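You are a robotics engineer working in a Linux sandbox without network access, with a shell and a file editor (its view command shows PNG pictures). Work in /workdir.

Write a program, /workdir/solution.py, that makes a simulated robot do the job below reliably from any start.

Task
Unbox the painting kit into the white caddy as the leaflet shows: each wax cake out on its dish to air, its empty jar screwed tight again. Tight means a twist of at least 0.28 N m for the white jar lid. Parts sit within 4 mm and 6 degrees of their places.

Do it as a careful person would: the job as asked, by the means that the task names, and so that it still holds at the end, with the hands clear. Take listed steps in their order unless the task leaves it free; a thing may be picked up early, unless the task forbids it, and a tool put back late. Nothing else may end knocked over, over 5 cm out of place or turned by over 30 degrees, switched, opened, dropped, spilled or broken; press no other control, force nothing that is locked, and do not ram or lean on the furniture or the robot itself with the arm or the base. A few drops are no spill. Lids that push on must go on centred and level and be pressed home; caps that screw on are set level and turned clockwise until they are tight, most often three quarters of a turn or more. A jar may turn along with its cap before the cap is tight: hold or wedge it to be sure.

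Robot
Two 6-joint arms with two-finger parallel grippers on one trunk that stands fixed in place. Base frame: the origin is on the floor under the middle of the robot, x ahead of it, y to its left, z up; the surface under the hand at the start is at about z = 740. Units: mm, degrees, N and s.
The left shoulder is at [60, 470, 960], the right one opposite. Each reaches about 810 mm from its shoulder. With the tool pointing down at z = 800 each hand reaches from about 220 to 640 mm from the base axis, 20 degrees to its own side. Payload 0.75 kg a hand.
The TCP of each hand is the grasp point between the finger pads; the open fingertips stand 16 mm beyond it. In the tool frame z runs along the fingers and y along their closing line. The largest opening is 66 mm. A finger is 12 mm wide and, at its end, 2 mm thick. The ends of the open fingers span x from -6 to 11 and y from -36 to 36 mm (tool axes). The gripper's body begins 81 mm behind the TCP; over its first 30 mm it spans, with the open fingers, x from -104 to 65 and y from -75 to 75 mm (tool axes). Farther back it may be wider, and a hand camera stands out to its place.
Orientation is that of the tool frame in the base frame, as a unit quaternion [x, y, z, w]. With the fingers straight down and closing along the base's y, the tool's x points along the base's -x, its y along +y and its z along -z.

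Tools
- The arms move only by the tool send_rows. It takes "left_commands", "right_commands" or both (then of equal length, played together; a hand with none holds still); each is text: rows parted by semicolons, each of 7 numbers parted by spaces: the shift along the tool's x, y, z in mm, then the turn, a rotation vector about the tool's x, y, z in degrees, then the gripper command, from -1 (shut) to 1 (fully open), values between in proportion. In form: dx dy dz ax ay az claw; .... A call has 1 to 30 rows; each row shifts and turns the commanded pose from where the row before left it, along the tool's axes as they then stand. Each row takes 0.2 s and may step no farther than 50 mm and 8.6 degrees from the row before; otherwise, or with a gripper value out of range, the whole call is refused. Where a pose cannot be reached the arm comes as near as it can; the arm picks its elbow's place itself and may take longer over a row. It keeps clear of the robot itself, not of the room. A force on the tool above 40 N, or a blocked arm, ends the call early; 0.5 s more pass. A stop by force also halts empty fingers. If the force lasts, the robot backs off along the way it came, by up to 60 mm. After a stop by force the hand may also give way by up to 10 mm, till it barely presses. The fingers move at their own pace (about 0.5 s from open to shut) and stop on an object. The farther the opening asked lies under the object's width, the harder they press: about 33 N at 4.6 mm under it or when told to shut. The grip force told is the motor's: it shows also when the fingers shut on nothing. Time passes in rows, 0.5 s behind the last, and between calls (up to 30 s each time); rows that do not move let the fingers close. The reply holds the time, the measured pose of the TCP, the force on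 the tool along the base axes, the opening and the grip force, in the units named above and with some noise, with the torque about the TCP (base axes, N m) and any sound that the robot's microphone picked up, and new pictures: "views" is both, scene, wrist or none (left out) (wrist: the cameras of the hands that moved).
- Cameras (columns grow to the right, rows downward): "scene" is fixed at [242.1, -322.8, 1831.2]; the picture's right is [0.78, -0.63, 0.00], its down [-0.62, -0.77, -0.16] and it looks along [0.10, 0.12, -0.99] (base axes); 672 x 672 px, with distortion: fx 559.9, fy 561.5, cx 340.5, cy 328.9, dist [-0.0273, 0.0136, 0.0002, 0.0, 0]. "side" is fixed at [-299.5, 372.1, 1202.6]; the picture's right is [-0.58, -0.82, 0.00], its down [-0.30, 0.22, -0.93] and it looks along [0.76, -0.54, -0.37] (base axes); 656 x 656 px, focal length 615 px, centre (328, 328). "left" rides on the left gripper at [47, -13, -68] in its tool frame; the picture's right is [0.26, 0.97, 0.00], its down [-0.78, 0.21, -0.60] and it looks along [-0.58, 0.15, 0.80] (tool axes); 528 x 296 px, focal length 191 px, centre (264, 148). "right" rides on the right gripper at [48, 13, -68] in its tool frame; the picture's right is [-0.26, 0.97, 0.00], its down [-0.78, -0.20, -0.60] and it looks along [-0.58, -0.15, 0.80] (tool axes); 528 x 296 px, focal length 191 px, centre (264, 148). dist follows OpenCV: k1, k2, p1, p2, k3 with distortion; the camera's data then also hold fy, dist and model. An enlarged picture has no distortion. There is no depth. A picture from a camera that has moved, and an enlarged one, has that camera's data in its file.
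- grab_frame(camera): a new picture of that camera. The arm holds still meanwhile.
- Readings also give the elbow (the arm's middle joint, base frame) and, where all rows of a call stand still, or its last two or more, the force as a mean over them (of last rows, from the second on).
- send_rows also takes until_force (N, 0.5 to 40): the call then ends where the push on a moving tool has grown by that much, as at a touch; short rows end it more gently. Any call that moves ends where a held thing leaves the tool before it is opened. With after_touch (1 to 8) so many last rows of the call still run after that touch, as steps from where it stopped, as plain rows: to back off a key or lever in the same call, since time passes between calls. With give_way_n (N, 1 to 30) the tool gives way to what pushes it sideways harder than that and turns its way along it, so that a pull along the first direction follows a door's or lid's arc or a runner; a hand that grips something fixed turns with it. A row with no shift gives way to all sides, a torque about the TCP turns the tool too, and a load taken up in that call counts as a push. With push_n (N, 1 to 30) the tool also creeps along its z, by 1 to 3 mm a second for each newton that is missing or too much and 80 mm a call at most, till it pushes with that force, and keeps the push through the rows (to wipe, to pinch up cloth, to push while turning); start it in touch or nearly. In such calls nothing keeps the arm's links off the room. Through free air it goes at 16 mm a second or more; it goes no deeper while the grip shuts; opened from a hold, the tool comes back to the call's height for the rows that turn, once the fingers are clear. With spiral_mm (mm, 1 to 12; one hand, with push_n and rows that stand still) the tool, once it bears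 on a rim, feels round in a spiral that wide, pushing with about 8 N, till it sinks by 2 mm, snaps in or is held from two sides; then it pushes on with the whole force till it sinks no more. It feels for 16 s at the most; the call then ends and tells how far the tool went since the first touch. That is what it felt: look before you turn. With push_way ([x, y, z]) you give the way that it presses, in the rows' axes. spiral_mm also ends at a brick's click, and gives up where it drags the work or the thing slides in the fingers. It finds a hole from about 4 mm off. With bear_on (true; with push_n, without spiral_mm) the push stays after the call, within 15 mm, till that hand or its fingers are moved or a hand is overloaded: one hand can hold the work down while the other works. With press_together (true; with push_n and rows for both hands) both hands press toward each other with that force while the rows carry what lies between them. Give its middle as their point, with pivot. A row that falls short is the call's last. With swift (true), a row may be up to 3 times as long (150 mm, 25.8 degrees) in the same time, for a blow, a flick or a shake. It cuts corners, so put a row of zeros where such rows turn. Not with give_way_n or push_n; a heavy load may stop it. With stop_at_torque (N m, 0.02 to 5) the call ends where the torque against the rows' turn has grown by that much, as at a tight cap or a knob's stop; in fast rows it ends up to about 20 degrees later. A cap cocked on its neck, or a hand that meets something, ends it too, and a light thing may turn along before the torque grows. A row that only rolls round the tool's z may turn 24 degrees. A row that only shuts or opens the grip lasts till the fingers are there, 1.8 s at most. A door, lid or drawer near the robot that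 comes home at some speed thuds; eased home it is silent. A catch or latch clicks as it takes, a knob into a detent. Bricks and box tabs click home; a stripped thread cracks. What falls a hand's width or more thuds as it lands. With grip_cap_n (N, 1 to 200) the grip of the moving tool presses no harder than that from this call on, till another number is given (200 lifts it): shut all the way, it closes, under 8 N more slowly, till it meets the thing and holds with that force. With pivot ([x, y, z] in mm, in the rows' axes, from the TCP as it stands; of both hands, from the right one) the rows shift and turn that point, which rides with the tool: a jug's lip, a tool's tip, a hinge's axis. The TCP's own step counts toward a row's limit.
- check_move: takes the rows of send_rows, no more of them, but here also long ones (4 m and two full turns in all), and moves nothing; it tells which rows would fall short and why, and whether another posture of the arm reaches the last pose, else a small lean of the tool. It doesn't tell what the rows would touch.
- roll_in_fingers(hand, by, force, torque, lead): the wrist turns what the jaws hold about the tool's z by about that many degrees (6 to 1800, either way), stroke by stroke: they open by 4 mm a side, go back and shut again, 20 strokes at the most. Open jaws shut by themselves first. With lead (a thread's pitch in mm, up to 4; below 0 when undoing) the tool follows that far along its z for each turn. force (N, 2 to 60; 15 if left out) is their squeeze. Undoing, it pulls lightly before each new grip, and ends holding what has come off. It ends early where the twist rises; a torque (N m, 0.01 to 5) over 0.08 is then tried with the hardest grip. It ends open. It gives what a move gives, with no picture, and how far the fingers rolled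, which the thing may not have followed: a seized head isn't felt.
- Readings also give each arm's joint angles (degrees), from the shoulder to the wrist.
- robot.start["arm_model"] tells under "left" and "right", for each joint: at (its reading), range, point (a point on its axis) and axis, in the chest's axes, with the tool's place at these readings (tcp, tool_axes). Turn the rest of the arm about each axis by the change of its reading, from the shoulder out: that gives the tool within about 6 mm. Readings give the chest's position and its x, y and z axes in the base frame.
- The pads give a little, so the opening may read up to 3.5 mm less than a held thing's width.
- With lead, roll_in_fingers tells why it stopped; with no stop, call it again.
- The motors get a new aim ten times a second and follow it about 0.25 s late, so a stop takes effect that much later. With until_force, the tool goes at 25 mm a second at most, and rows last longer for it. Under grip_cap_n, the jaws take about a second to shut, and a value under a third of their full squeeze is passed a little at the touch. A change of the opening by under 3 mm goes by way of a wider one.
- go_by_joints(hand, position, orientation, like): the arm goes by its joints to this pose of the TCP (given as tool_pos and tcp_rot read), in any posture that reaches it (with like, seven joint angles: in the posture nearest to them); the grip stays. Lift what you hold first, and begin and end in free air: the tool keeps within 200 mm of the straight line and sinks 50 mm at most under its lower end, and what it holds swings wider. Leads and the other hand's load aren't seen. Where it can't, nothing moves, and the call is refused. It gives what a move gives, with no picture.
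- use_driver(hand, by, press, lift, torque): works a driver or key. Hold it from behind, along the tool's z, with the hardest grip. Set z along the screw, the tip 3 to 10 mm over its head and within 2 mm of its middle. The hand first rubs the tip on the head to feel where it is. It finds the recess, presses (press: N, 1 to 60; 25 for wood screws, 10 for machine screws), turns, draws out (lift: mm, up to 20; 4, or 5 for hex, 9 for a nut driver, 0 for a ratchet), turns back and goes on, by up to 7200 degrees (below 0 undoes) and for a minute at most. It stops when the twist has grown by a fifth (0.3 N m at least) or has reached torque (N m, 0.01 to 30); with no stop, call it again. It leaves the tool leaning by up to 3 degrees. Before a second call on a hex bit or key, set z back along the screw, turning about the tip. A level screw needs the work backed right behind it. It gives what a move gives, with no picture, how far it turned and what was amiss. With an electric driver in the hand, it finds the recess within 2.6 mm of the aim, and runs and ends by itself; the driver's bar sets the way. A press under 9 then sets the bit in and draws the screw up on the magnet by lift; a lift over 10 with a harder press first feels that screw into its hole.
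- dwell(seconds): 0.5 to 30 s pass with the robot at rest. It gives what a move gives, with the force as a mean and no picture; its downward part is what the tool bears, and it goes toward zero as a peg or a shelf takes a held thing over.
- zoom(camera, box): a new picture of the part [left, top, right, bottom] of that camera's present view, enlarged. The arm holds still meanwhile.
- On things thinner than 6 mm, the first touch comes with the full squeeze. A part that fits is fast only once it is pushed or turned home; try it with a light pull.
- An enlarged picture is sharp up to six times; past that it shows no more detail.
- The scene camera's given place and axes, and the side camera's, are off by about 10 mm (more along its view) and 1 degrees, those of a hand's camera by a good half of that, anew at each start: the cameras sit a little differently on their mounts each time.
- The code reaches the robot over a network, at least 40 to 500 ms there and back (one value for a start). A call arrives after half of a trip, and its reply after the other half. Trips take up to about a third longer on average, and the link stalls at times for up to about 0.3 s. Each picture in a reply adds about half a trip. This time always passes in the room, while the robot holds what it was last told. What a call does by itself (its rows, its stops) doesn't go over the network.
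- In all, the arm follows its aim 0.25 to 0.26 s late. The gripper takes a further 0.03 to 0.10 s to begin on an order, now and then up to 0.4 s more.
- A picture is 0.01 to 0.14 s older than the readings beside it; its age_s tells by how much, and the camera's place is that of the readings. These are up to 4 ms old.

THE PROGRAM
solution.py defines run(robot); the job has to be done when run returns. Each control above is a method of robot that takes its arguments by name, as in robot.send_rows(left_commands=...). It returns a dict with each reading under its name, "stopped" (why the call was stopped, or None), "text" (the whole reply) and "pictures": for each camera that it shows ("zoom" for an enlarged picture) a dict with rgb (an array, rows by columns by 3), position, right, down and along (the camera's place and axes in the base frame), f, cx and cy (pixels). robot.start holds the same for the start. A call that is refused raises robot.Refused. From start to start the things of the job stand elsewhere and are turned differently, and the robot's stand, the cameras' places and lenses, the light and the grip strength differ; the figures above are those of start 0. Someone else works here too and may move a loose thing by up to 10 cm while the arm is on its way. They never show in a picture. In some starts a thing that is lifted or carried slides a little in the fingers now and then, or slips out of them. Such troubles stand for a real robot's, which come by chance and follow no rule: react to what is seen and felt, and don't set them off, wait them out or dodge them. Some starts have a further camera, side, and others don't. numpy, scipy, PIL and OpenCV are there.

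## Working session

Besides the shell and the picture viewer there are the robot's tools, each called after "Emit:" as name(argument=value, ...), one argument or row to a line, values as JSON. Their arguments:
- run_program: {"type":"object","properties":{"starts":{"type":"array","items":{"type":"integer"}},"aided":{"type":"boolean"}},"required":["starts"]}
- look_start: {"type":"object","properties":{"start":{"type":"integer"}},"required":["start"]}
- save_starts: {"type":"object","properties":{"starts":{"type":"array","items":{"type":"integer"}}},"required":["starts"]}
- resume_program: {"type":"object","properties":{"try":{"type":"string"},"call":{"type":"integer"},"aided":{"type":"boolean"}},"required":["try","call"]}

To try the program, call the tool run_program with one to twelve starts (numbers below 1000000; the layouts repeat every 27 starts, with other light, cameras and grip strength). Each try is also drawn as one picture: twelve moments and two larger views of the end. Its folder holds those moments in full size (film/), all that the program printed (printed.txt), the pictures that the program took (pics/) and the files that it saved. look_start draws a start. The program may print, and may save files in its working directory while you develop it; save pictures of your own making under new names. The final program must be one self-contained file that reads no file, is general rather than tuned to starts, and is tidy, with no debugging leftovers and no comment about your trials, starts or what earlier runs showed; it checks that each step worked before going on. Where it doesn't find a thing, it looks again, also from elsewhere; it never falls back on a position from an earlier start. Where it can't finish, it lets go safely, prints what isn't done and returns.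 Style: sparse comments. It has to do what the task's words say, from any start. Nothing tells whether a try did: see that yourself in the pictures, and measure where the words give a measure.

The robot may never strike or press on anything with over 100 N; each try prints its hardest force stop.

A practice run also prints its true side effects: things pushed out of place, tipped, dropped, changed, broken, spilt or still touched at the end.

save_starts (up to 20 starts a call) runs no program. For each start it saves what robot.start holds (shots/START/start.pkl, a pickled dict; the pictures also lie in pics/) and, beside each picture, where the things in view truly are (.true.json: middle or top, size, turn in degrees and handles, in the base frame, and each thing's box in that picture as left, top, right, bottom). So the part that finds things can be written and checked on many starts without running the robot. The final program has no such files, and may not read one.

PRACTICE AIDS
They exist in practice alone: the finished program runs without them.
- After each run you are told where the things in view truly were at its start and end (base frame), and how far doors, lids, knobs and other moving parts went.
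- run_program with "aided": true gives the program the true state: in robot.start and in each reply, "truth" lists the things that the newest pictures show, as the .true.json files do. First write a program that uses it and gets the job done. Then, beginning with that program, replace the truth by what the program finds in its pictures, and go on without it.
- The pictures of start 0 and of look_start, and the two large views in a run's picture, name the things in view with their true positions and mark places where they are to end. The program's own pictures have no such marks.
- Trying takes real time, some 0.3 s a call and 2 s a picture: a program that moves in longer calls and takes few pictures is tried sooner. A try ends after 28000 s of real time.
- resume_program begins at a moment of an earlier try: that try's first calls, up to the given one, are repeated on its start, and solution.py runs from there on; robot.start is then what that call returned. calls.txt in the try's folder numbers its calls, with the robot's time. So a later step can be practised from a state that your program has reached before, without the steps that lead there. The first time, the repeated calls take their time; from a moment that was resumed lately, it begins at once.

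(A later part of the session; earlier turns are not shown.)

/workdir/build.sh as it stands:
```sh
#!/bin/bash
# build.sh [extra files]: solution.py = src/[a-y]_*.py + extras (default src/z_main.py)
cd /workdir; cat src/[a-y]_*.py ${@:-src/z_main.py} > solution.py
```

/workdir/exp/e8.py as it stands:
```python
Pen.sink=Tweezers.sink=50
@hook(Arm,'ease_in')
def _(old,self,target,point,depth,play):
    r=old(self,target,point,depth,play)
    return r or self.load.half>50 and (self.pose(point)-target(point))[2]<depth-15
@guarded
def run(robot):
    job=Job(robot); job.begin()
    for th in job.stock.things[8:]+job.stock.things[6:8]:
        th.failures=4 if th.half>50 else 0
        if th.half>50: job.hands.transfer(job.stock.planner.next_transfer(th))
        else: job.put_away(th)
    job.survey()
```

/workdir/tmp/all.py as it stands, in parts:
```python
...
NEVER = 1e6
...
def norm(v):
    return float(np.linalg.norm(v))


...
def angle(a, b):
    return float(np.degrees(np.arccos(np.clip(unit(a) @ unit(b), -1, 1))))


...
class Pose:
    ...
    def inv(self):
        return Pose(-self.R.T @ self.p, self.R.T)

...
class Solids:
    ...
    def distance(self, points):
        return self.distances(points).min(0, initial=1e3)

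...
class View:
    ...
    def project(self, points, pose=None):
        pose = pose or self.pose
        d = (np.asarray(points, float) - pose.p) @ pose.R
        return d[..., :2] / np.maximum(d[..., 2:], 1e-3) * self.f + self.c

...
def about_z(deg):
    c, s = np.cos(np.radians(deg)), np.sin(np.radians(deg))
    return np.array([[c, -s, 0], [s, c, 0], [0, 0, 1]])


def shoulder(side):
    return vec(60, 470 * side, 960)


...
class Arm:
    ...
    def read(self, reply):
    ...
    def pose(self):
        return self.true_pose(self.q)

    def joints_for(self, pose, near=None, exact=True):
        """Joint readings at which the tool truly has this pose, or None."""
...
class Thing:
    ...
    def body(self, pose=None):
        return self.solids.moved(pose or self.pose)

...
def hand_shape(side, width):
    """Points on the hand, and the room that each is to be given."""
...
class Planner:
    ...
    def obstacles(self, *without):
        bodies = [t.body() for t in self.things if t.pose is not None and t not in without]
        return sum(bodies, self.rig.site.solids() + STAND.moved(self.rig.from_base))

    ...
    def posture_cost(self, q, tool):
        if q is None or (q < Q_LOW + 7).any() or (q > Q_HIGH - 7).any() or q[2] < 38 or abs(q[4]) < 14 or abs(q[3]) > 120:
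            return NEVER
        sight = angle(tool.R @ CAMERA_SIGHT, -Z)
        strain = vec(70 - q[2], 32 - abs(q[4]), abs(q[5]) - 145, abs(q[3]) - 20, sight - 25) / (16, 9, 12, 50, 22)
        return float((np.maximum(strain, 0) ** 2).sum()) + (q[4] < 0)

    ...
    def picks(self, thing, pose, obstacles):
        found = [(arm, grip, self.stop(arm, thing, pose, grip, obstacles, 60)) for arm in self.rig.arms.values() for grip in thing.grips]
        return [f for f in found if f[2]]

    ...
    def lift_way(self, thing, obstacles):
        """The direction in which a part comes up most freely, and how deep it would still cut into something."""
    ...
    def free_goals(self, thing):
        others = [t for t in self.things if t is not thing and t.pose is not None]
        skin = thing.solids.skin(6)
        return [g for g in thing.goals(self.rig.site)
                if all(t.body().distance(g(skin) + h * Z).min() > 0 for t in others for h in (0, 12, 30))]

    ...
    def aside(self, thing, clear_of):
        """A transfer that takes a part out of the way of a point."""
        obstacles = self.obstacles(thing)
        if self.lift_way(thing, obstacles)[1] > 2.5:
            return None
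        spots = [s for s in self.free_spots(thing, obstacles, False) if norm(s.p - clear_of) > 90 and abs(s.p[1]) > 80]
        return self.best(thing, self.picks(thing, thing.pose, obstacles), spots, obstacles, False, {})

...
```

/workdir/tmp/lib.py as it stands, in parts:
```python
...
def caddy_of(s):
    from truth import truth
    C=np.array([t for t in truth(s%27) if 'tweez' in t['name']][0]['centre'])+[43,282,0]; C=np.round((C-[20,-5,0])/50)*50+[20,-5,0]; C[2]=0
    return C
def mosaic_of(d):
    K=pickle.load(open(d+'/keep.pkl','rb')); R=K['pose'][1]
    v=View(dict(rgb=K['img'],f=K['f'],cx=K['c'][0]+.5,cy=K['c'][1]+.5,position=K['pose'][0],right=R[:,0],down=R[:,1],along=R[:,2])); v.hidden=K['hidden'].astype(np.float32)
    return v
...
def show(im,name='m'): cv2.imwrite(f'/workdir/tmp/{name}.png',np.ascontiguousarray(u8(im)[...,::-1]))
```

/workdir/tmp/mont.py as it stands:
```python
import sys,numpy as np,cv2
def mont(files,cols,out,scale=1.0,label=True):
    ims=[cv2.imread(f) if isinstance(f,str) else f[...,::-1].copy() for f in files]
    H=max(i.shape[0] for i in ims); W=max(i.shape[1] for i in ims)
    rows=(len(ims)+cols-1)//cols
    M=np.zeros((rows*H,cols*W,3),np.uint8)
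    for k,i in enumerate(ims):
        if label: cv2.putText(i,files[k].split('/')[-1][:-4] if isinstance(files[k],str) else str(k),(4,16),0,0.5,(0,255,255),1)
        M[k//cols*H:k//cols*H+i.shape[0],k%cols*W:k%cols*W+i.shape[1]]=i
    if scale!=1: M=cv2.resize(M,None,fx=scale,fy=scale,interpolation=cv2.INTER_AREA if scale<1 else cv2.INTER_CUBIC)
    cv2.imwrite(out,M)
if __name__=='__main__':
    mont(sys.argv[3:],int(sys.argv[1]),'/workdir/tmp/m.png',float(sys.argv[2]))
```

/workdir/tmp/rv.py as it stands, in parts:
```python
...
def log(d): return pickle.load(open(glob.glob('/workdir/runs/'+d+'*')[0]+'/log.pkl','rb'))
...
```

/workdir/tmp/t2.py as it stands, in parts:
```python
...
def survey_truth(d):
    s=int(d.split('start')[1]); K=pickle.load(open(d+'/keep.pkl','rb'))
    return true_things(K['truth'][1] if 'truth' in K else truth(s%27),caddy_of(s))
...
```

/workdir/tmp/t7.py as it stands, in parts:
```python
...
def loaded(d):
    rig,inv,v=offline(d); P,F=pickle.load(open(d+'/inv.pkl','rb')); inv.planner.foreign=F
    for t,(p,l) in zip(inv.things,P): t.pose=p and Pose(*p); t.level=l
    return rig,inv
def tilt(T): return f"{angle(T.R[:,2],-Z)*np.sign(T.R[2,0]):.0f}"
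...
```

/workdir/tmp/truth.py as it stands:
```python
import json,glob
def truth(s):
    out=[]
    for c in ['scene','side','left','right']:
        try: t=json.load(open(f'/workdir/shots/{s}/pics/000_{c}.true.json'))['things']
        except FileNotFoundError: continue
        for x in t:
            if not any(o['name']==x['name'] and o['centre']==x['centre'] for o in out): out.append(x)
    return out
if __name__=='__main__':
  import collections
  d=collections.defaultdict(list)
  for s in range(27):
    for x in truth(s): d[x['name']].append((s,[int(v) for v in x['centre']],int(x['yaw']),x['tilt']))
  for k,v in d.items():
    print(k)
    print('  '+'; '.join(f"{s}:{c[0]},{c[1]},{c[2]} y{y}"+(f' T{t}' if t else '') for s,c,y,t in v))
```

```bash
cd /workdir; for s in 33 38; do echo == $s; sed -n '/^T t/,$p' runs/019_start$s/out.txt | grep -v "^  look\|^     \|settle" | sed 's/array//g' | cut -c1-620; done
```

```text
== 33
T t 92.2 p [-249.7   -72.25  963.05] lead [-0.03 -0.22  0.1   0.14 -0.29 -0.02] F [0.4 1.6 3.1] [-0.13  0.07 -0.09] w 60.0
[('jar', ([-230.,   53.,  976.]), 0.0, 90), ('lid', ([-230.,   64.,  976.]), 0.0, 90)]
[-231.41   53.17  974.6 ] tilt 83.1 err [-1.65 -1.3  -1.58] true tilt 90 yaw 0.0
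  grip 61 (0, 200) 37.2 32.4 F [-0.1 -2.6 -0.5]
[('jar', ([-230.,   53.,  976.]), 0.0, 90), ('lid', ([-230.,   64.,  976.]), 0.0, 90)]
rev [(-134.6, -116.1, 0.14, -0.09), (-134.9, -116.3, 0.28, -0.16), (-135.1, -116.6, 0.36, -0.2), (-135.6, -116.9, 0.45, -0.35), (-136.1, -117.1, 0.48, -0.43), (-137.1, -117.6, 0.51, -0.46), (-137.9, -117.6, 0.49, -0.45), (-139.0, -117.6, 0.52, -0.45), (-140.2, -117.7, 0.55, -0.47), (-141.1, -117.7, 0.56, -0.44), (-142.4, -117.6, 0.53, -0.47), (-143.2, -117.6, 0.53, -0.44), (-144.6, -117.6, 0.49, -0.43), (-145.4, -117.7, 0.5, -0.47)] 37.1 [('jar', ([-230.,   53.,  978.]), 0.0, 90), ('lid', ([-230.,   64.,  978.]), 0.0, 90)]
fwd [(-146.0, -117.3, 0.15, -0.27), (-144.9, -116.2, -0.04, -0.03), (-144.2, -115.6, -0.19, 0.09), (-143.3, -114.9, -0.39, 0.26), (-142.3, -114.4, -0.5, 0.39), (-140.7, -114.0, -0.59, 0.54), (-139.5, -113.4, -0.71, 0.59), (-138.0, -112.8, -0.76, 0.65), (-135.7, -112.6, -0.77, 0.74), (-133.7, -112.5, -0.78, 0.71), (-130.7, -112.5, -0.58, 0.57), (-129.0, -112.4, -0.67, 0.59)] 36.6 [('jar', ([-229.,   54.,  978.]), 1.0, 91), ('lid', ([-228.,   65.,  978.]), 1.0, 91)]
   ! 92 roll_in_fingers ['fingers rolled: -38.0', 'strokes: 1', 'stopped: the grip shut on nothing']
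roll -720 {'force': 30, 'lead': -3, 'torque': 1.0} t 164.1 (54.4, -116.1, -0.02, -0.05) 0.0 dp [  0.98   0.4  -11.47] [-2.6 -2.5  1.7] [('jar', ([-217.,   58.,  978.]), 5.0, 91), ('lid', ([-218.,   69.,  978.]), 5.0, 91)]
[('jar', ([-217.,   58.,  978.]), 5.0, 91), ('lid', ([-218.,   69.,  978.]), 5.0, 91)] 0.0 41.8
[('jar', ([-217.,   58.,  978.]), 5.0, 91), ('lid', ([-218.,   69.,  978.]), 5.0, 91)]
   ! 105 roll_in_fingers ['fingers rolled: 0.0', 'strokes: 0', 'stopped: the jaws are shut, and hold nothing']
roll 720 {'force': 20, 'lead': 3, 'torque': 0.4} t 175.7 (54.6, -116.2, 0.0, -0.02) 0.0 dp [  0.4    2.03 -11.93] [-0.7 -0.6 -1.7] [('jar', ([-217.,   58.,  978.]), 5.0, 91), ('lid', ([-218.,   69.,  978.]), 5.0, 91)]
  grip 110 (60,) 60.2 0.1 F [ 0.2 -0.2 -3. ]
CRASH ^^^^
  File "solution.py", line 1976, in call
    r=_call(self,control,**k)
  File "solution.py", line 938, in call
    reply = getattr(self.robot, control)(**arguments)
Refused: it found no way there; nothing moved

real 351.5761675834656
== 38
T t 90.0 p [-136.09  -62.69  973.42] lead [-0.11  0.06 -0.09 -0.06 -0.49 -0.28] F [0.3 1.2 1.6] [-0.06  0.02 -0.1 ] w 60.0
[('jar', ([-132.,   65.,  971.]), -2.0, 90), ('lid', ([-132.,   76.,  971.]), -2.0, 90)]
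[-131.93   65.8   970.5 ] tilt 89.6 err [ 0.02 -0.7   0.49] true tilt 90 yaw -2.0
  grip 56 (0, 200) 36.4 28.1 F [ 0.  -1.2  0. ]
[('jar', ([-132.,   65.,  970.]), -2.0, 90), ('lid', ([-132.,   76.,  970.]), -2.0, 90)]
rev [(-120.4, -121.9, 0.11, -0.05), (-120.7, -122.2, 0.21, -0.19), (-121.2, -122.6, 0.32, -0.27), (-121.6, -123.0, 0.42, -0.34), (-122.0, -123.2, 0.46, -0.34), (-123.0, -123.5, 0.51, -0.44), (-123.5, -123.5, 0.51, -0.42), (-124.9, -123.5, 0.46, -0.42), (-125.7, -123.6, 0.51, -0.42), (-126.9, -123.6, 0.47, -0.46), (-127.9, -123.6, 0.48, -0.48), (-128.6, -123.6, 0.51, -0.44), (-129.8, -123.6, 0.49, -0.42), (-130.7, -123.6, 0.49, -0.39)] 36.4 [('jar', ([-132.,   65.,  971.]), -2.0, 90), ('lid', ([-132.,   76.,  971.]), -2.0, 89)]
fwd [(-130.7, -123.6, 0.3, -0.34), (-129.9, -122.9, 0.11, -0.2), (-128.7, -121.8, -0.05, 0.07), (-127.8, -121.1, -0.28, 0.23), (-126.7, -120.4, -0.42, 0.35), (-124.9, -120.3, -0.44, 0.37), (-123.1, -120.1, -0.5, 0.43), (-121.2, -120.0, -0.5, 0.41), (-119.4, -120.0, -0.5, 0.41), (-117.6, -119.8, -0.53, 0.46), (-116.2, -119.1, -0.64, 0.56), (-114.4, -118.8, -0.64, 0.6)] 36.4 [('jar', ([-131.,   65.,  970.]), -2.0, 90), ('lid', ([-131.,   76.,  970.]), -2.0, 90)]
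   ! 87 send_rows ['stopped in row 11 (right hand): the held thing left the tool; the commanded pose is now the measured one']
   ! 88 roll_in_fingers ['fingers rolled: 0.0', 'strokes: 0', 'stopped: the jaws are shut, and hold nothing']
roll -20 {'force': 30, 'torque': 1.0} t 137.2 (-45.5, -122.2, 0.03, 0.04) 0.0 dp [13.85 -6.33  1.04] [-0.4 -0.1 -1.1] [('jar', ([-142.,   61.,  974.]), -2.0, 91), ('lid', ([-142.,   72.,  973.]), -2.0, 91)]
  grip 90 (0, 200) 0.0 20.8 F [ 0.5 -0.4 -0.6]
   ! 93 roll_in_fingers ['fingers rolled: 0.0', 'strokes: 0', 'stopped: the jaws are shut, and hold nothing']
roll 360 {'force': 20, 'lead': 3, 'torque': 0.4} t 141.1 (-45.5, -122.2, -0.01, -0.0) 0.0 dp [13.95 -6.23  1.04] [-0.5 -0.8 -0.7] [('jar', ([-142.,   61.,  974.]), -2.0, 91), ('lid', ([-142.,   72.,  973.]), -2.0, 91)]
   ! 95 roll_in_fingers ['fingers rolled: 0.0', 'strokes: 0', 'stopped: the jaws are shut, and hold nothing']
roll 360 {'force': 20, 'lead': 3, 'torque': 0.4} t 143.7 (-45.4, -122.2, 0.04, 0.03) 0.0 dp [13.95 -6.23  1.14] [ 0.  -0.6 -0.4] [('jar', ([-142.,   61.,  974.]), -2.0, 91), ('lid', ([-142.,   72.,  973.]), -2.0, 91)]
   ! 97 roll_in_fingers ['fingers rolled: 0.0', 'strokes: 0', 'stopped: the jaws are shut, and hold nothing']
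roll 360 {'force': 20, 'lead': 3, 'torque': 0.4} t 146.2 (-45.5, -122.2, -0.01, 0.0) 0.0 dp [14.06 -6.22  1.15] [0.9 0.8 0.3] [('jar', ([-142.,   61.,  974.]), -2.0, 91), ('lid', ([-141.,   72.,  973.]), -2.0, 91)]
  grip 100 (0, 200) 0.0 20.6 F [ 0.2  0.8 -1.6]
rev [(-46.3, -122.2, 0.02, 0.0), (-47.3, -122.2, 0.02, 0.01), (-48.4, -122.2, 0.03, 0.01), (-49.4, -122.2, 0.01, 0.01), (-50.4, -122.2, 0.03, 0.01), (-51.4, -122.2, 0.01, -0.03), (-52.3, -122.2, 0.03, -0.03), (-53.3, -122.2, -0.0, 0.01), (-54.3, -122.2, -0.05, -0.01), (-55.4, -122.2, 0.02, 0.01), (-56.3, -122.2, 0.02, 0.01), (-57.5, -122.2, 0.03, 0.03)] 0.0 [('jar', ([-142.,   61.,  974.]), -2.0, 91), ('lid', ([-141.,   72.,  973.]), -2.0, 91)]
   ! 114 roll_in_fingers ['fingers rolled: 0.0', 'strokes: 0', 'stopped: the jaws are shut, and hold nothing']
roll 360 {'force': 20, 'lead': 3, 'torque': 0.4} t 163.9 (-57.5, -122.2, 0.02, -0.03) 0.0 dp [14.   -6.04  1.57] [-0.6  0.6  0.3] [('jar', ([-142.,   61.,  974.]), -2.0, 91), ('lid', ([-141.,   72.,  973.]), -2.0, 91)]
  grip 117 (60,) 60.1 0.0 F [0.8 0.3 0.5]
  hold q 0.85 shown 0.70 d [0.28 0.07 0.01 0.05 0.01 0.01] w 41.9 [-61.04 105.69 804.21] tilt 0.2 err [-0.03 -0.31 -1.29] true tilt 2 yaw 36.0
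  hold q 0.85 shown 0.70 d [ 0.01  0.04 -0.09  0.03  0.04  0.01] w 41.9 [-61.94 105.62 785.79] tilt 0.3 err [-0.95 -0.37 -1.71] true tilt 2 yaw 36.0
  ease True (7.7, 0.4) (-0.9 1.0 13.1 F0) (-1.4 1.3 9.7 F2) (0.7 -1.8 10.0 F-0) (-0.1 0.1 7.5 F1) (0.1 -0.1 7.4 F2) (-0.0 0.0 7.1 F2) (-0.2 1.9 4.6 F2) (-0.1 -0.2 0.4 F2)
  grip 136 (55,) 54.9 0.1 F [-2.4  3.1  1.2]
  seek jar q 0.97 shown 1.00 tint 1.00 [-60.07 104.45 772.34] tilt 0.1 err [-0.07 -0.55 -0.16] true tilt 0 yaw 35.0 
SURVEY 146 t 204.2 C [420. -55.   0.] []
real 387.13320207595825
```

```bash
cd /workdir
ls runs/012_start31 | head -20; timeout 550 python3 tmp/t7.py plan runs/012_start{31,32,42,43} 2>&1 | cut -c1-700
```

```text
calls.txt
film
film.png
inv.pkl
keep.pkl
log.pkl
out.txt
pics
printed.txt
solution.py
start31 [ 470. -105.] 9s pink wax cake NONE | bcake:R34/34 1+0 | jjar:R12/12 0+0 | jjar:L7/24 0+0 | ltray:L-25/-25 3+5 | ltray:L22/15> 1+0 | ltray:R0/0 0+0 | ptube:R36/36 0+0 | btube:R26/12 0+0 | ppen:R-24/68 3+2 | bpen:R-29/68 5+1 | ttweezers:R-45/45 7+1
start32 [470. -55.] 6s pcake:L12/12 0+1 | bcake:L34/34 0+1 | jjar:R12/12 0+0 | jjar:L12/12 0+0 | ltray:L25/25 0+2 | ltray:L15/15> 3+0 | ltray:R0/0 0+0 | ptube:R48/48 0+1 | blue tube NONE | ppen:R-24/68 3+2 | bpen:R-29/68 4+2 | ttweezers:R-45/45 8+0
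start42 [420. -55.] 6s pcake:L12/12 0+0 | bcake:L24/24 0+1 | jjar:L12/12 0+0 | jar NONE | ltray:L0/0 0+2 | ltray:L15/15> 0+0 | ltray:R0/0 0+0 | ptube:R36/36 0+1 | blue tube NONE | ppen:R-24/68 3+2 | bpen:R-29/68 5+2 | ttweezers:R-38/52 7+1
start43 [420. -55.] 6s pcake:L12/12 0+0 | bcake:L24/24 0+1 | jjar:L12/12 0+0 | jjar:L36/36 0+2 | ltray:L0/0 0+2 | ltray:L-23/-30> 4+3 | ltray:R0/0 0+0 | ptube:R36/36 0+1 | blue tube NONE | ppen:R-24/68 3+2 | bpen:R-29/68 5+2 | ttweezers:R-38/52 7+1
```

```bash
cd /workdir; cat > tmp/t8.py <<'E'
import sys; A=sys.argv[1:]; sys.argv=['x','none']
exec(open('/workdir/tmp/t7.py').read())
ims=[]
for a in A:
    d,k=a.split(':'); rig,inv=loaded('runs/012_start'+d); P=inv.planner; th=inv.things[int(k)]; ob=P.obstacles(th)
    print(d,th.name,th.pose.p,th.pose.R[:,2],th.level,'lift',P.lift_way(th,ob),'goals',len(P.free_goals(th)))
    pk=P.picks(th,th.pose,ob); print('  picks',[(a.name[0],tilt(g.pose),tilt(s.tool),round(s.cost,1)) for a,g,s in pk])
    print('  near',[(t.name,t.pose.p.round(),round(angle(t.pose.R[:,2],Z))) for t in inv.things if t is not th and t.pose and norm(t.pose.p-th.pose.p)<80])
    v=mosaic_of('runs/012_start'+d); u=v.project(th.pose.p).astype(int); im=np.pad(u8(v.img),((200,200),(200,200),(0,0)))[u[1]+50:u[1]+350,u[0]+50:u[0]+350]; ims.append(im)
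show(np.hstack(ims))
E
python3 tmp/t8.py 31:0 32:7 42:2 42:3 42:7 43:7 | cut -c1-400
```

```text
31 pink wax cake [-103.41  328.34  758.  ] [0. 0. 1.] True lift (array([0., 0., 1.]), np.float64(0.9314068426813449)) goals 1
  picks []
  near [('lilac tray', array([-75., 320., 767.]), 16)]
32 blue tube [ 169.35 -307.54  752.5 ] [ 1.   -0.01 -0.  ] True lift (array([0., 0., 1.]), 0) goals 1
  picks []
  near [('pink tube', array([  97., -306.,  780.]), 0)]
42 jar [-112.4   297.92  768.5 ] [0. 0. 1.] True lift (array([0., 0., 1.]), 0) goals 2
  picks [('l', '0', '0', np.float64(0.2)), ('l', '12', '12', np.float64(0.0)), ('l', '-12', '-12', np.float64(1.1)), ('l', '24', '24', np.float64(0.0)), ('l', '-24', '-24', np.float64(2.5)), ('l', '36', '36', np.float64(0.0)), ('l', '-36', '-36', np.float64(4.6)), ('l', '48', '48', np.float64(0.0)), ('l', '-48', '-48', np.float64(7.4)), ('l', '58', '58', np.float64(0.4)), ('l', '-58', '-58', np.fl
  near [('pink wax cake', array([-104.,  333.,  758.]), 0), ('blue wax cake', array([-105.,  234.,  758.]), 0)]
42 jar [145.76  56.08 761.18] [ 0.38 -0.    0.93] False lift (array([0., 0., 1.]), 0) goals 2
  picks []
  near []
42 blue tube [ 171.17 -193.27  752.5 ] [ 1.    0.03 -0.  ] True lift (array([0., 0., 1.]), 0) goals 1
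  picks []
  near []
43 blue tube [ 163.28 -232.22  761.73] [-0.91 -0.12 -0.39] False lift (array([0., 0., 1.]), 0) goals 1
  picks []
  near []
```

View /workdir/tmp/m.png

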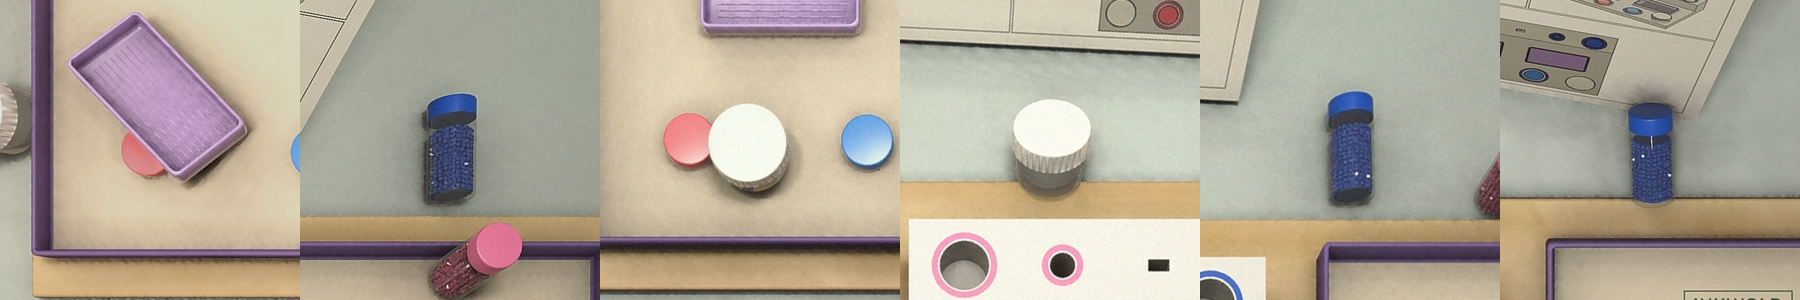

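```bash
cd /workdir; cat > tmp/t10.py <<'E'
import sys; A=sys.argv[1:]; sys.argv=['x','none']
exec(open('/workdir/tmp/t7.py').read())
d,k=A[0].split(':'); rig,inv=loaded('runs/012_start'+d); P=inv.planner; th=inv.things[int(k)]; ob=P.obstacles(th); pose=th.pose
for arm in rig.arms.values():
  for g in th.grips:
    for spin in np.arange(0,360,th.period or 10):
        t=pose*Pose(R=about_z(spin))*g.pose
        if t.R[2,2]>-0.3: continue
        q=arm.joints_for(t,exact=False); c=P.posture_cost(q,t)
        if c<NEVER:
            pts,room=hand_shape(arm.side,g.width+8); w=t(pts); dd=ob.distance(w)-room; j=dd.argmin(); d2=th.body().distance(w)-0.3*room
            if dd[j]>-8: print(arm.name,tilt(g.pose),spin,'tool',tilt(t),'lvl %.2f'%t.R[2,1],q.round(),round(c),'gap %.1f'%dd[j],pts[j].round(),w[j].round(),'self %.1f'%d2.min())
E
python3 tmp/t10.py 42:3 | head -30; python3 - <<'E'
import sys; sys.path.insert(0,'/workdir/tmp')
from truth import truth
import numpy as np,pickle
print([t for t in truth(16) if 'blue drill' in t['name']])
K=pickle.load(open('/workdir/runs/012_start43/keep.pkl','rb')); print([t for t in K['truth'] if 'blue drill' in t['name']] if 'truth' in K else K.keys())
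exec(open('/workdir/tmp/lib.py').read())
for s in range(27):
    C=caddy_of(s); out=[]
    for t in truth(s):
        if any(k in t['name'] for k in ('wax jar','tube','tray','cake')):
            p=np.array(t['centre']); r=min(norm((p-shoulder(sd))[:2]) for sd in (1,-1))
            if r>600: out.append((t['name'][-8:],(p-C).tolist(),t['tilt'],round(r)))
    if out: print(s,C[:2],out)
E
```

```text
left 58 130 tool 46 lvl 0.29 [ 37.  60.  58.  47.  27. 139.] 1 gap -3.6 [-19.  56. -34.] [ 82.  57. 801.] self 4.4
left 58 140 tool 43 lvl 0.24 [ 40.  59.  60.  25.  22. 167.] 5 gap -4.0 [-19.  56. -34.] [ 83.  44. 801.] self 4.4
left 58 150 tool 40 lvl 0.19 [  43.   59.   58.   -3.   24. -159.] 3 gap -5.2 [-19.  56. -34.] [ 86.  32. 800.] self 4.4
left 58 160 tool 38 lvl 0.13 [  46.   61.   52.  -21.   32. -136.] 1 gap -3.1 [-19.  56. -34.] [ 91.  20. 798.] self 4.4
right 58 200 tool 38 lvl -0.13 [  46.   62.   51.  -20.   32. -136.] 1 gap -3.1 [-19. -56. -34.] [ 91.  92. 798.] self 4.4
right 58 210 tool 40 lvl -0.19 [  43.   59.   57.   -3.   24. -159.] 3 gap -5.1 [-19. -56. -34.] [ 86.  80. 800.] self 4.4
[{'name': 'blue drill tube', 'centre': [580.0, -288.0, 760.0], 'size': [25.0, 25.0, 54.0], 'yaw': 97.0, 'tilt': 72, 'foot_top_z': [738.0, 782.0], 'box': [290, 558, 319, 594]}]Traceback (most recent call last):
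  File "<stdin>", line 5, in <module>
TypeError: list indices must be integers or slices, not str
```

```bash
cd /workdir; cat > tmp/t11.py <<'E'
import sys; sys.argv=['x','none']
exec(open('/workdir/tmp/t7.py').read())
from truth import truth
print([(t.name,t.pose.p,t.pose.R[:,2],t.t) for t in survey_truth('runs/012_start43') if t.name=='blue tube'])
for s in range(27):
    C=caddy_of(s); out=[]
    for t in truth(s):
        if any(k in t['name'] for k in ('wax jar','tube','tray','cake')):
            p=np.array(t['centre']); r=min(norm((p-shoulder(sd))[:2]) for sd in (1,-1))
            if r>590: out.append((t['name'][-8:],(p-C).astype(int).tolist(),t['tilt'],round(r)))
    if out: print(s,C[:2],out)
E
python3 tmp/t11.py; cat tmp/t2.py | head -40
```

```text
[('blue tube', array([ 160., -233.,  760.]), array([-0.12,  0.94,  0.31]), {'name': 'blue drill tube', 'centre': [580.0, -288.0, 760.0], 'size': [25.0, 25.0, 54.0], 'yaw': 97.0, 'tilt': 72, 'foot_top_z': [738.0, 782.0]})]
6 [520. -55.] [('ing tray', [65, 240, 761], 0, 597), ('ill tube', [166, -313, 767], 0, 634)]
8 [420. -55.] [('ill tube', [149, 45, 767], 0, 686)]
12 [ 520. -105.] [('wax jar', [147, 247, 760], 21, 690), ('ing tray', [60, 282, 761], 0, 597)]
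15 [420. -55.] [('wax jar', [145, 56, 760], 23, 689)]
17 [420. -55.] [('ill tube', [123, -49, 776], 0, 606)]
23 [470. -55.] [('ill tube', [123, -88, 776], 0, 625)]
24 [470. -55.] [('ill tube', [155, -91, 767], 0, 651), ('ill tube', [162, -220, 752], 90, 604)]
25 [520. -55.] [('ill tube', [133, -358, 776], 0, 596), ('ing tray', [52, 224, 761], 0, 594)]
exec(open('/workdir/tmp/lib.py').read())
from truth import truth
def true_things(T,C):
    out=[]
    lids=[t for t in T if 'lid' in t['name']]
    for t in T:
        n=t['name']; c=np.array(t['centre'])-C; col=n.split()[0]
        R=about_z(t['yaw'])@about_y(t['tilt'])
        if 'cake' in n: th=Cake(col)
        elif n=='wax jar':
            th=Jar(); 
            if t['tilt'] and lids:
                l=min(lids,key=lambda l:norm(np.array(l['centre'])-t['centre'])); d=np.array(l['centre'])-t['centre']; R=about_z(heading(d))@about_y(t['tilt'])
            c=c+R[:,2]*1.5
        elif 'tray' in n: th=Tray()
        elif 'tube' in n: th=Tube(col)
        elif 'pen' in n: th=Pen(col); R=about_y(-90)
        elif 'tweez' in n: th=Tweezers(); R=about_y(-90)
        else: continue
        th.pose=Pose(c,R); th.t=t; out.append(th)
    return out
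def survey_truth(d):
    s=int(d.split('start')[1]); K=pickle.load(open(d+'/keep.pkl','rb'))
    return true_things(K['truth'][1] if 'truth' in K else truth(s%27),caddy_of(s))
def crop(v,th,pose=None,k=3,r=60,ok=None,e=None):
    pose=pose or th.pose
    u=v.project(pose.p).astype(int); e=th.outline(pose.inv()(v.pose.p)).moved(pose) if e is None else e
    import copy; w=copy.copy(v); a=np.clip(u-r,0,v.size.astype(int)-2*r); w.img=v.img[a[1]:a[1]+2*r,a[0]:a[0]+2*r]; w.c=v.c-a
    return draw(w,e,ok=ok,k=k)
if __name__=='__main__':
  ims=[]
  for s in (30,32,43):
    d=f'runs/012_start{s}'; v=mosaic_of(d)
    T=survey_truth(d)
    for th in T:
        if s==30 or isinstance(th,(Tube,Jar)) and th.t['tilt']==0 or isinstance(th,Tray) and s==32: ims.append(crop(v,th,r=120 if th.half>50 else 90 if isinstance(th,Tray) else 60,k=1.5 if th.half>50 else 2 if isinstance(th,Tray) else 3))
  mont(ims[:20],5,'tmp/m.png')
```

```bash
cd /workdir; sed -n '20,/^T t/p' runs/019_start33/out.txt | cut -c1-200 | tail -8; tail -8 runs/019_start33/calls.txt | cut -c1-330; python3 - <<'E'
import pickle,numpy as np
np.set_printoptions(suppress=True,linewidth=200,precision=1)
L=pickle.load(open('/workdir/runs/019_start33/log.pkl','rb'))
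for i,e in enumerate(L):
    if i>108 or 36<i<48: print(i+1,e['c'],e['q']['left'],e['q']['right'],e['k'].get('hand',''),len(str(e['k'].get('left_commands','')).split(';')))
E
python3 tmp/rv.py 019_start33 $(grep -B1 "  hold" runs/019_start33/out.txt | awk '/look/{print $2}' | head -1) 54 55
```

```text
  settle [ 0.62 -1.42  1.85] -> [-0.66  0.09 -0.85 -0.51  0.23  0.36] 0.9 in 3 F [-1.5  1.  -1.5]
  grip 40 (0, 20) 42.2 19.1 F [ 3.8 -2.3 -1.3]
5.932489398100804 0 0 [  54.9    24.31  127.26  -31.37  -72.83 -115.82] [  48.82   21.61  122.61  -49.48  -65.47 -123.04]
  grip 42 (0, 200) 41.8 31.4 F [ 4.4 -3.1 -2.2]
H t 83.7 p [-231.97   73.69  972.82] lead [-0.09 -0.31  0.11 -0.08 -0.33  0.02] F [0.5 0.3 1.4] [0.01 0.04 0.05] w 41.8
  look 46 left  [-1.77 -0.88  1.23 -0.24  0.29 -0.32] F [0.5 0.3 1.4]
  hold q 0.89 shown 0.73 d [ -2.27  -0.07   0.3   -0.06 -11.63  -0.02] w 41.8 [-230.65   53.22  976.46] tilt 83.3 err [-1.88 -1.25 -1.72] true tilt 90 yaw 0.0
T t 92.2 p [-249.7   -72.25  963.05] lead [-0.03 -0.22  0.1   0.14 -0.29 -0.02] F [0.4 1.6 3.1] [-0.13  0.07 -0.09] w 60.0
110 178.3 s send_rows
111 181.6 s send_rows
112 185.2 s send_rows
113 186.5 s go_by_joints
114 189.7 s send_rows
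115 190.5 s go_by_joints
116 197.3 s send_rows
117 198.8 s send_rows
38 send_rows [ 29.9  46.4  72.5 -17.4  63.9 -73.8] [ 92.1 -14.5 121.2   0.2  73.4   2.1]  1
39 send_rows [ 30.1  46.4  72.2 -17.8  64.1 -73.8] [ 92.2 -14.5 121.2   0.1  73.4   2.1]  1
40 send_rows [ 30.2  46.3  72.3 -18.   63.7 -73.5] [ 92.2 -14.6 121.2   0.1  73.4   2.1]  1
41 send_rows [ 30.3  43.5  71.4 -17.6  67.5 -74.5] [ 92.1 -14.6 121.2   0.2  73.4   2.1]  8
42 send_rows [ 30.4  43.2  71.4 -17.3  67.4 -74.5] [ 92.1 -14.6 121.2   0.2  73.4   2.1]  1
43 send_rows [ 40.5  31.5  94.  -23.8  11.4 -90.7] [ 92.1 -14.6 121.2   0.2  73.4   2.1]  13
44 go_by_joints [ 43.9  29.8 101.9 -22.9  -9.8 -99.5] [ 92.1 -14.6 121.2   0.2  73.4   2.1] left 1
45 send_rows [  55.1   24.5  127.   -31.1  -72.6 -116.1] [ 92.2 -14.6 121.2   0.2  73.4   2.1]  14
46 grab_frame [  55.1   24.5  127.   -31.1  -72.6 -116.1] [ 92.2 -14.6 121.2   0.2  73.4   2.1]  1
47 send_rows [  55.1   24.5  127.1  -31.1  -72.6 -116.1] [ 72.8  -2.  131.  -16.3  12.2 -51.3]  1
48 go_by_joints [  55.1   24.5  127.1  -31.1  -72.6 -116.2] [ 65.9   1.7 134.6 -21.3 -10.  -71.3] right 1
110 send_rows [  53.9   24.6  127.   -30.7  -72.8 -116.2] [ 53.4  25.4 127.2 -32.2 -73.2  54.5]  1
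111 send_rows [  53.9   24.6  127.   -30.7  -72.8 -116.2] [ 40.1  20.6 145.7 -43.4 -87.   50. ]  1
112 send_rows [  53.9   24.6  127.   -30.7  -72.8 -116.2] [ 64.7   3.7 134.1 -24.9 -10.7  29. ]  1
113 go_by_joints [  53.9   24.6  127.   -30.7  -72.8 -116.2] [ 71.9  -0.3 131.2 -17.1  10.9  20.9] right 1
114 send_rows [  53.9   24.6  127.   -30.7  -72.8 -116.2] [ 92.2 -13.8 120.9   0.4  73.    1.6]  1
115 go_by_joints [  53.8   24.6  127.   -30.8  -72.6 -116. ] [ 92.2 -13.9 120.9   0.4  73.    1.7] left 1
116 send_rows [ 48.2  28.3 103.3  -8.6 -16.    2.9] [ 92.2 -13.9 120.6   0.4  73.1   1.6]  30
117 send_rows [ 47.7  29.4 100.5  -6.8 -10.2  15.1] [ 92.2 -13.9 120.6   0.4  73.1   1.6]  4Traceback (most recent call last):
  File "/workdir/tmp/rv.py", line 23, in <module>
    else: ims.append(overlay(L,int(a.rstrip('s')),1.5 if len(sys.argv)<7 else 1,a.endswith('s')))
                     ~~~~~~~^^^^^^^^^^^^^^^^^^^^^^^^^^^^^^^^^^^^^^^^^^^^^^^^^^^^^^^^^^^^^^^^^^^^
  File "/workdir/tmp/rv.py", line 13, in overlay
    v,inv,e=view_at(L,n); im=draw(v,np.zeros((0,3)),k=k)
            ~~~~~~~^^^^^
  File "/workdir/tmp/rv.py", line 7, in view_at
    e=L[n-1]; v=View(list(e['r']['pictures'].values())[0],e['gain']); v.pose=Pose(*e['cam']); v.tool=Pose(*e['tool']); v.hidden=finger_mask(v,v.tool,e['width'])
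                     ~~~~~~~~~~~~~~~~~~~~~~~~~~~~~~~~~^^^
IndexError: list index out of range
```

```bash
cd /workdir; ls src; wc -l src/*.py | tail -1; grep -n "def " src/k_handling.py src/l_jars.py | wc -l; ls runs | tail -3
./build.sh exp/dbg.py exp/e8.py && python3 -c "import ast;ast.parse(open('/workdir/solution.py').read());print('ok')"
```

```text
a_geom.py
b_edges.py
c_model.py
d_kin.py
e_arm.py
f_overhead.py
g_things.py
h_detect.py
i_plan.py
j_survey.py
k_handling.py
l_jars.py
m_job.py
  2264 total
46
018_start38
019_start33
019_start38
ok
```

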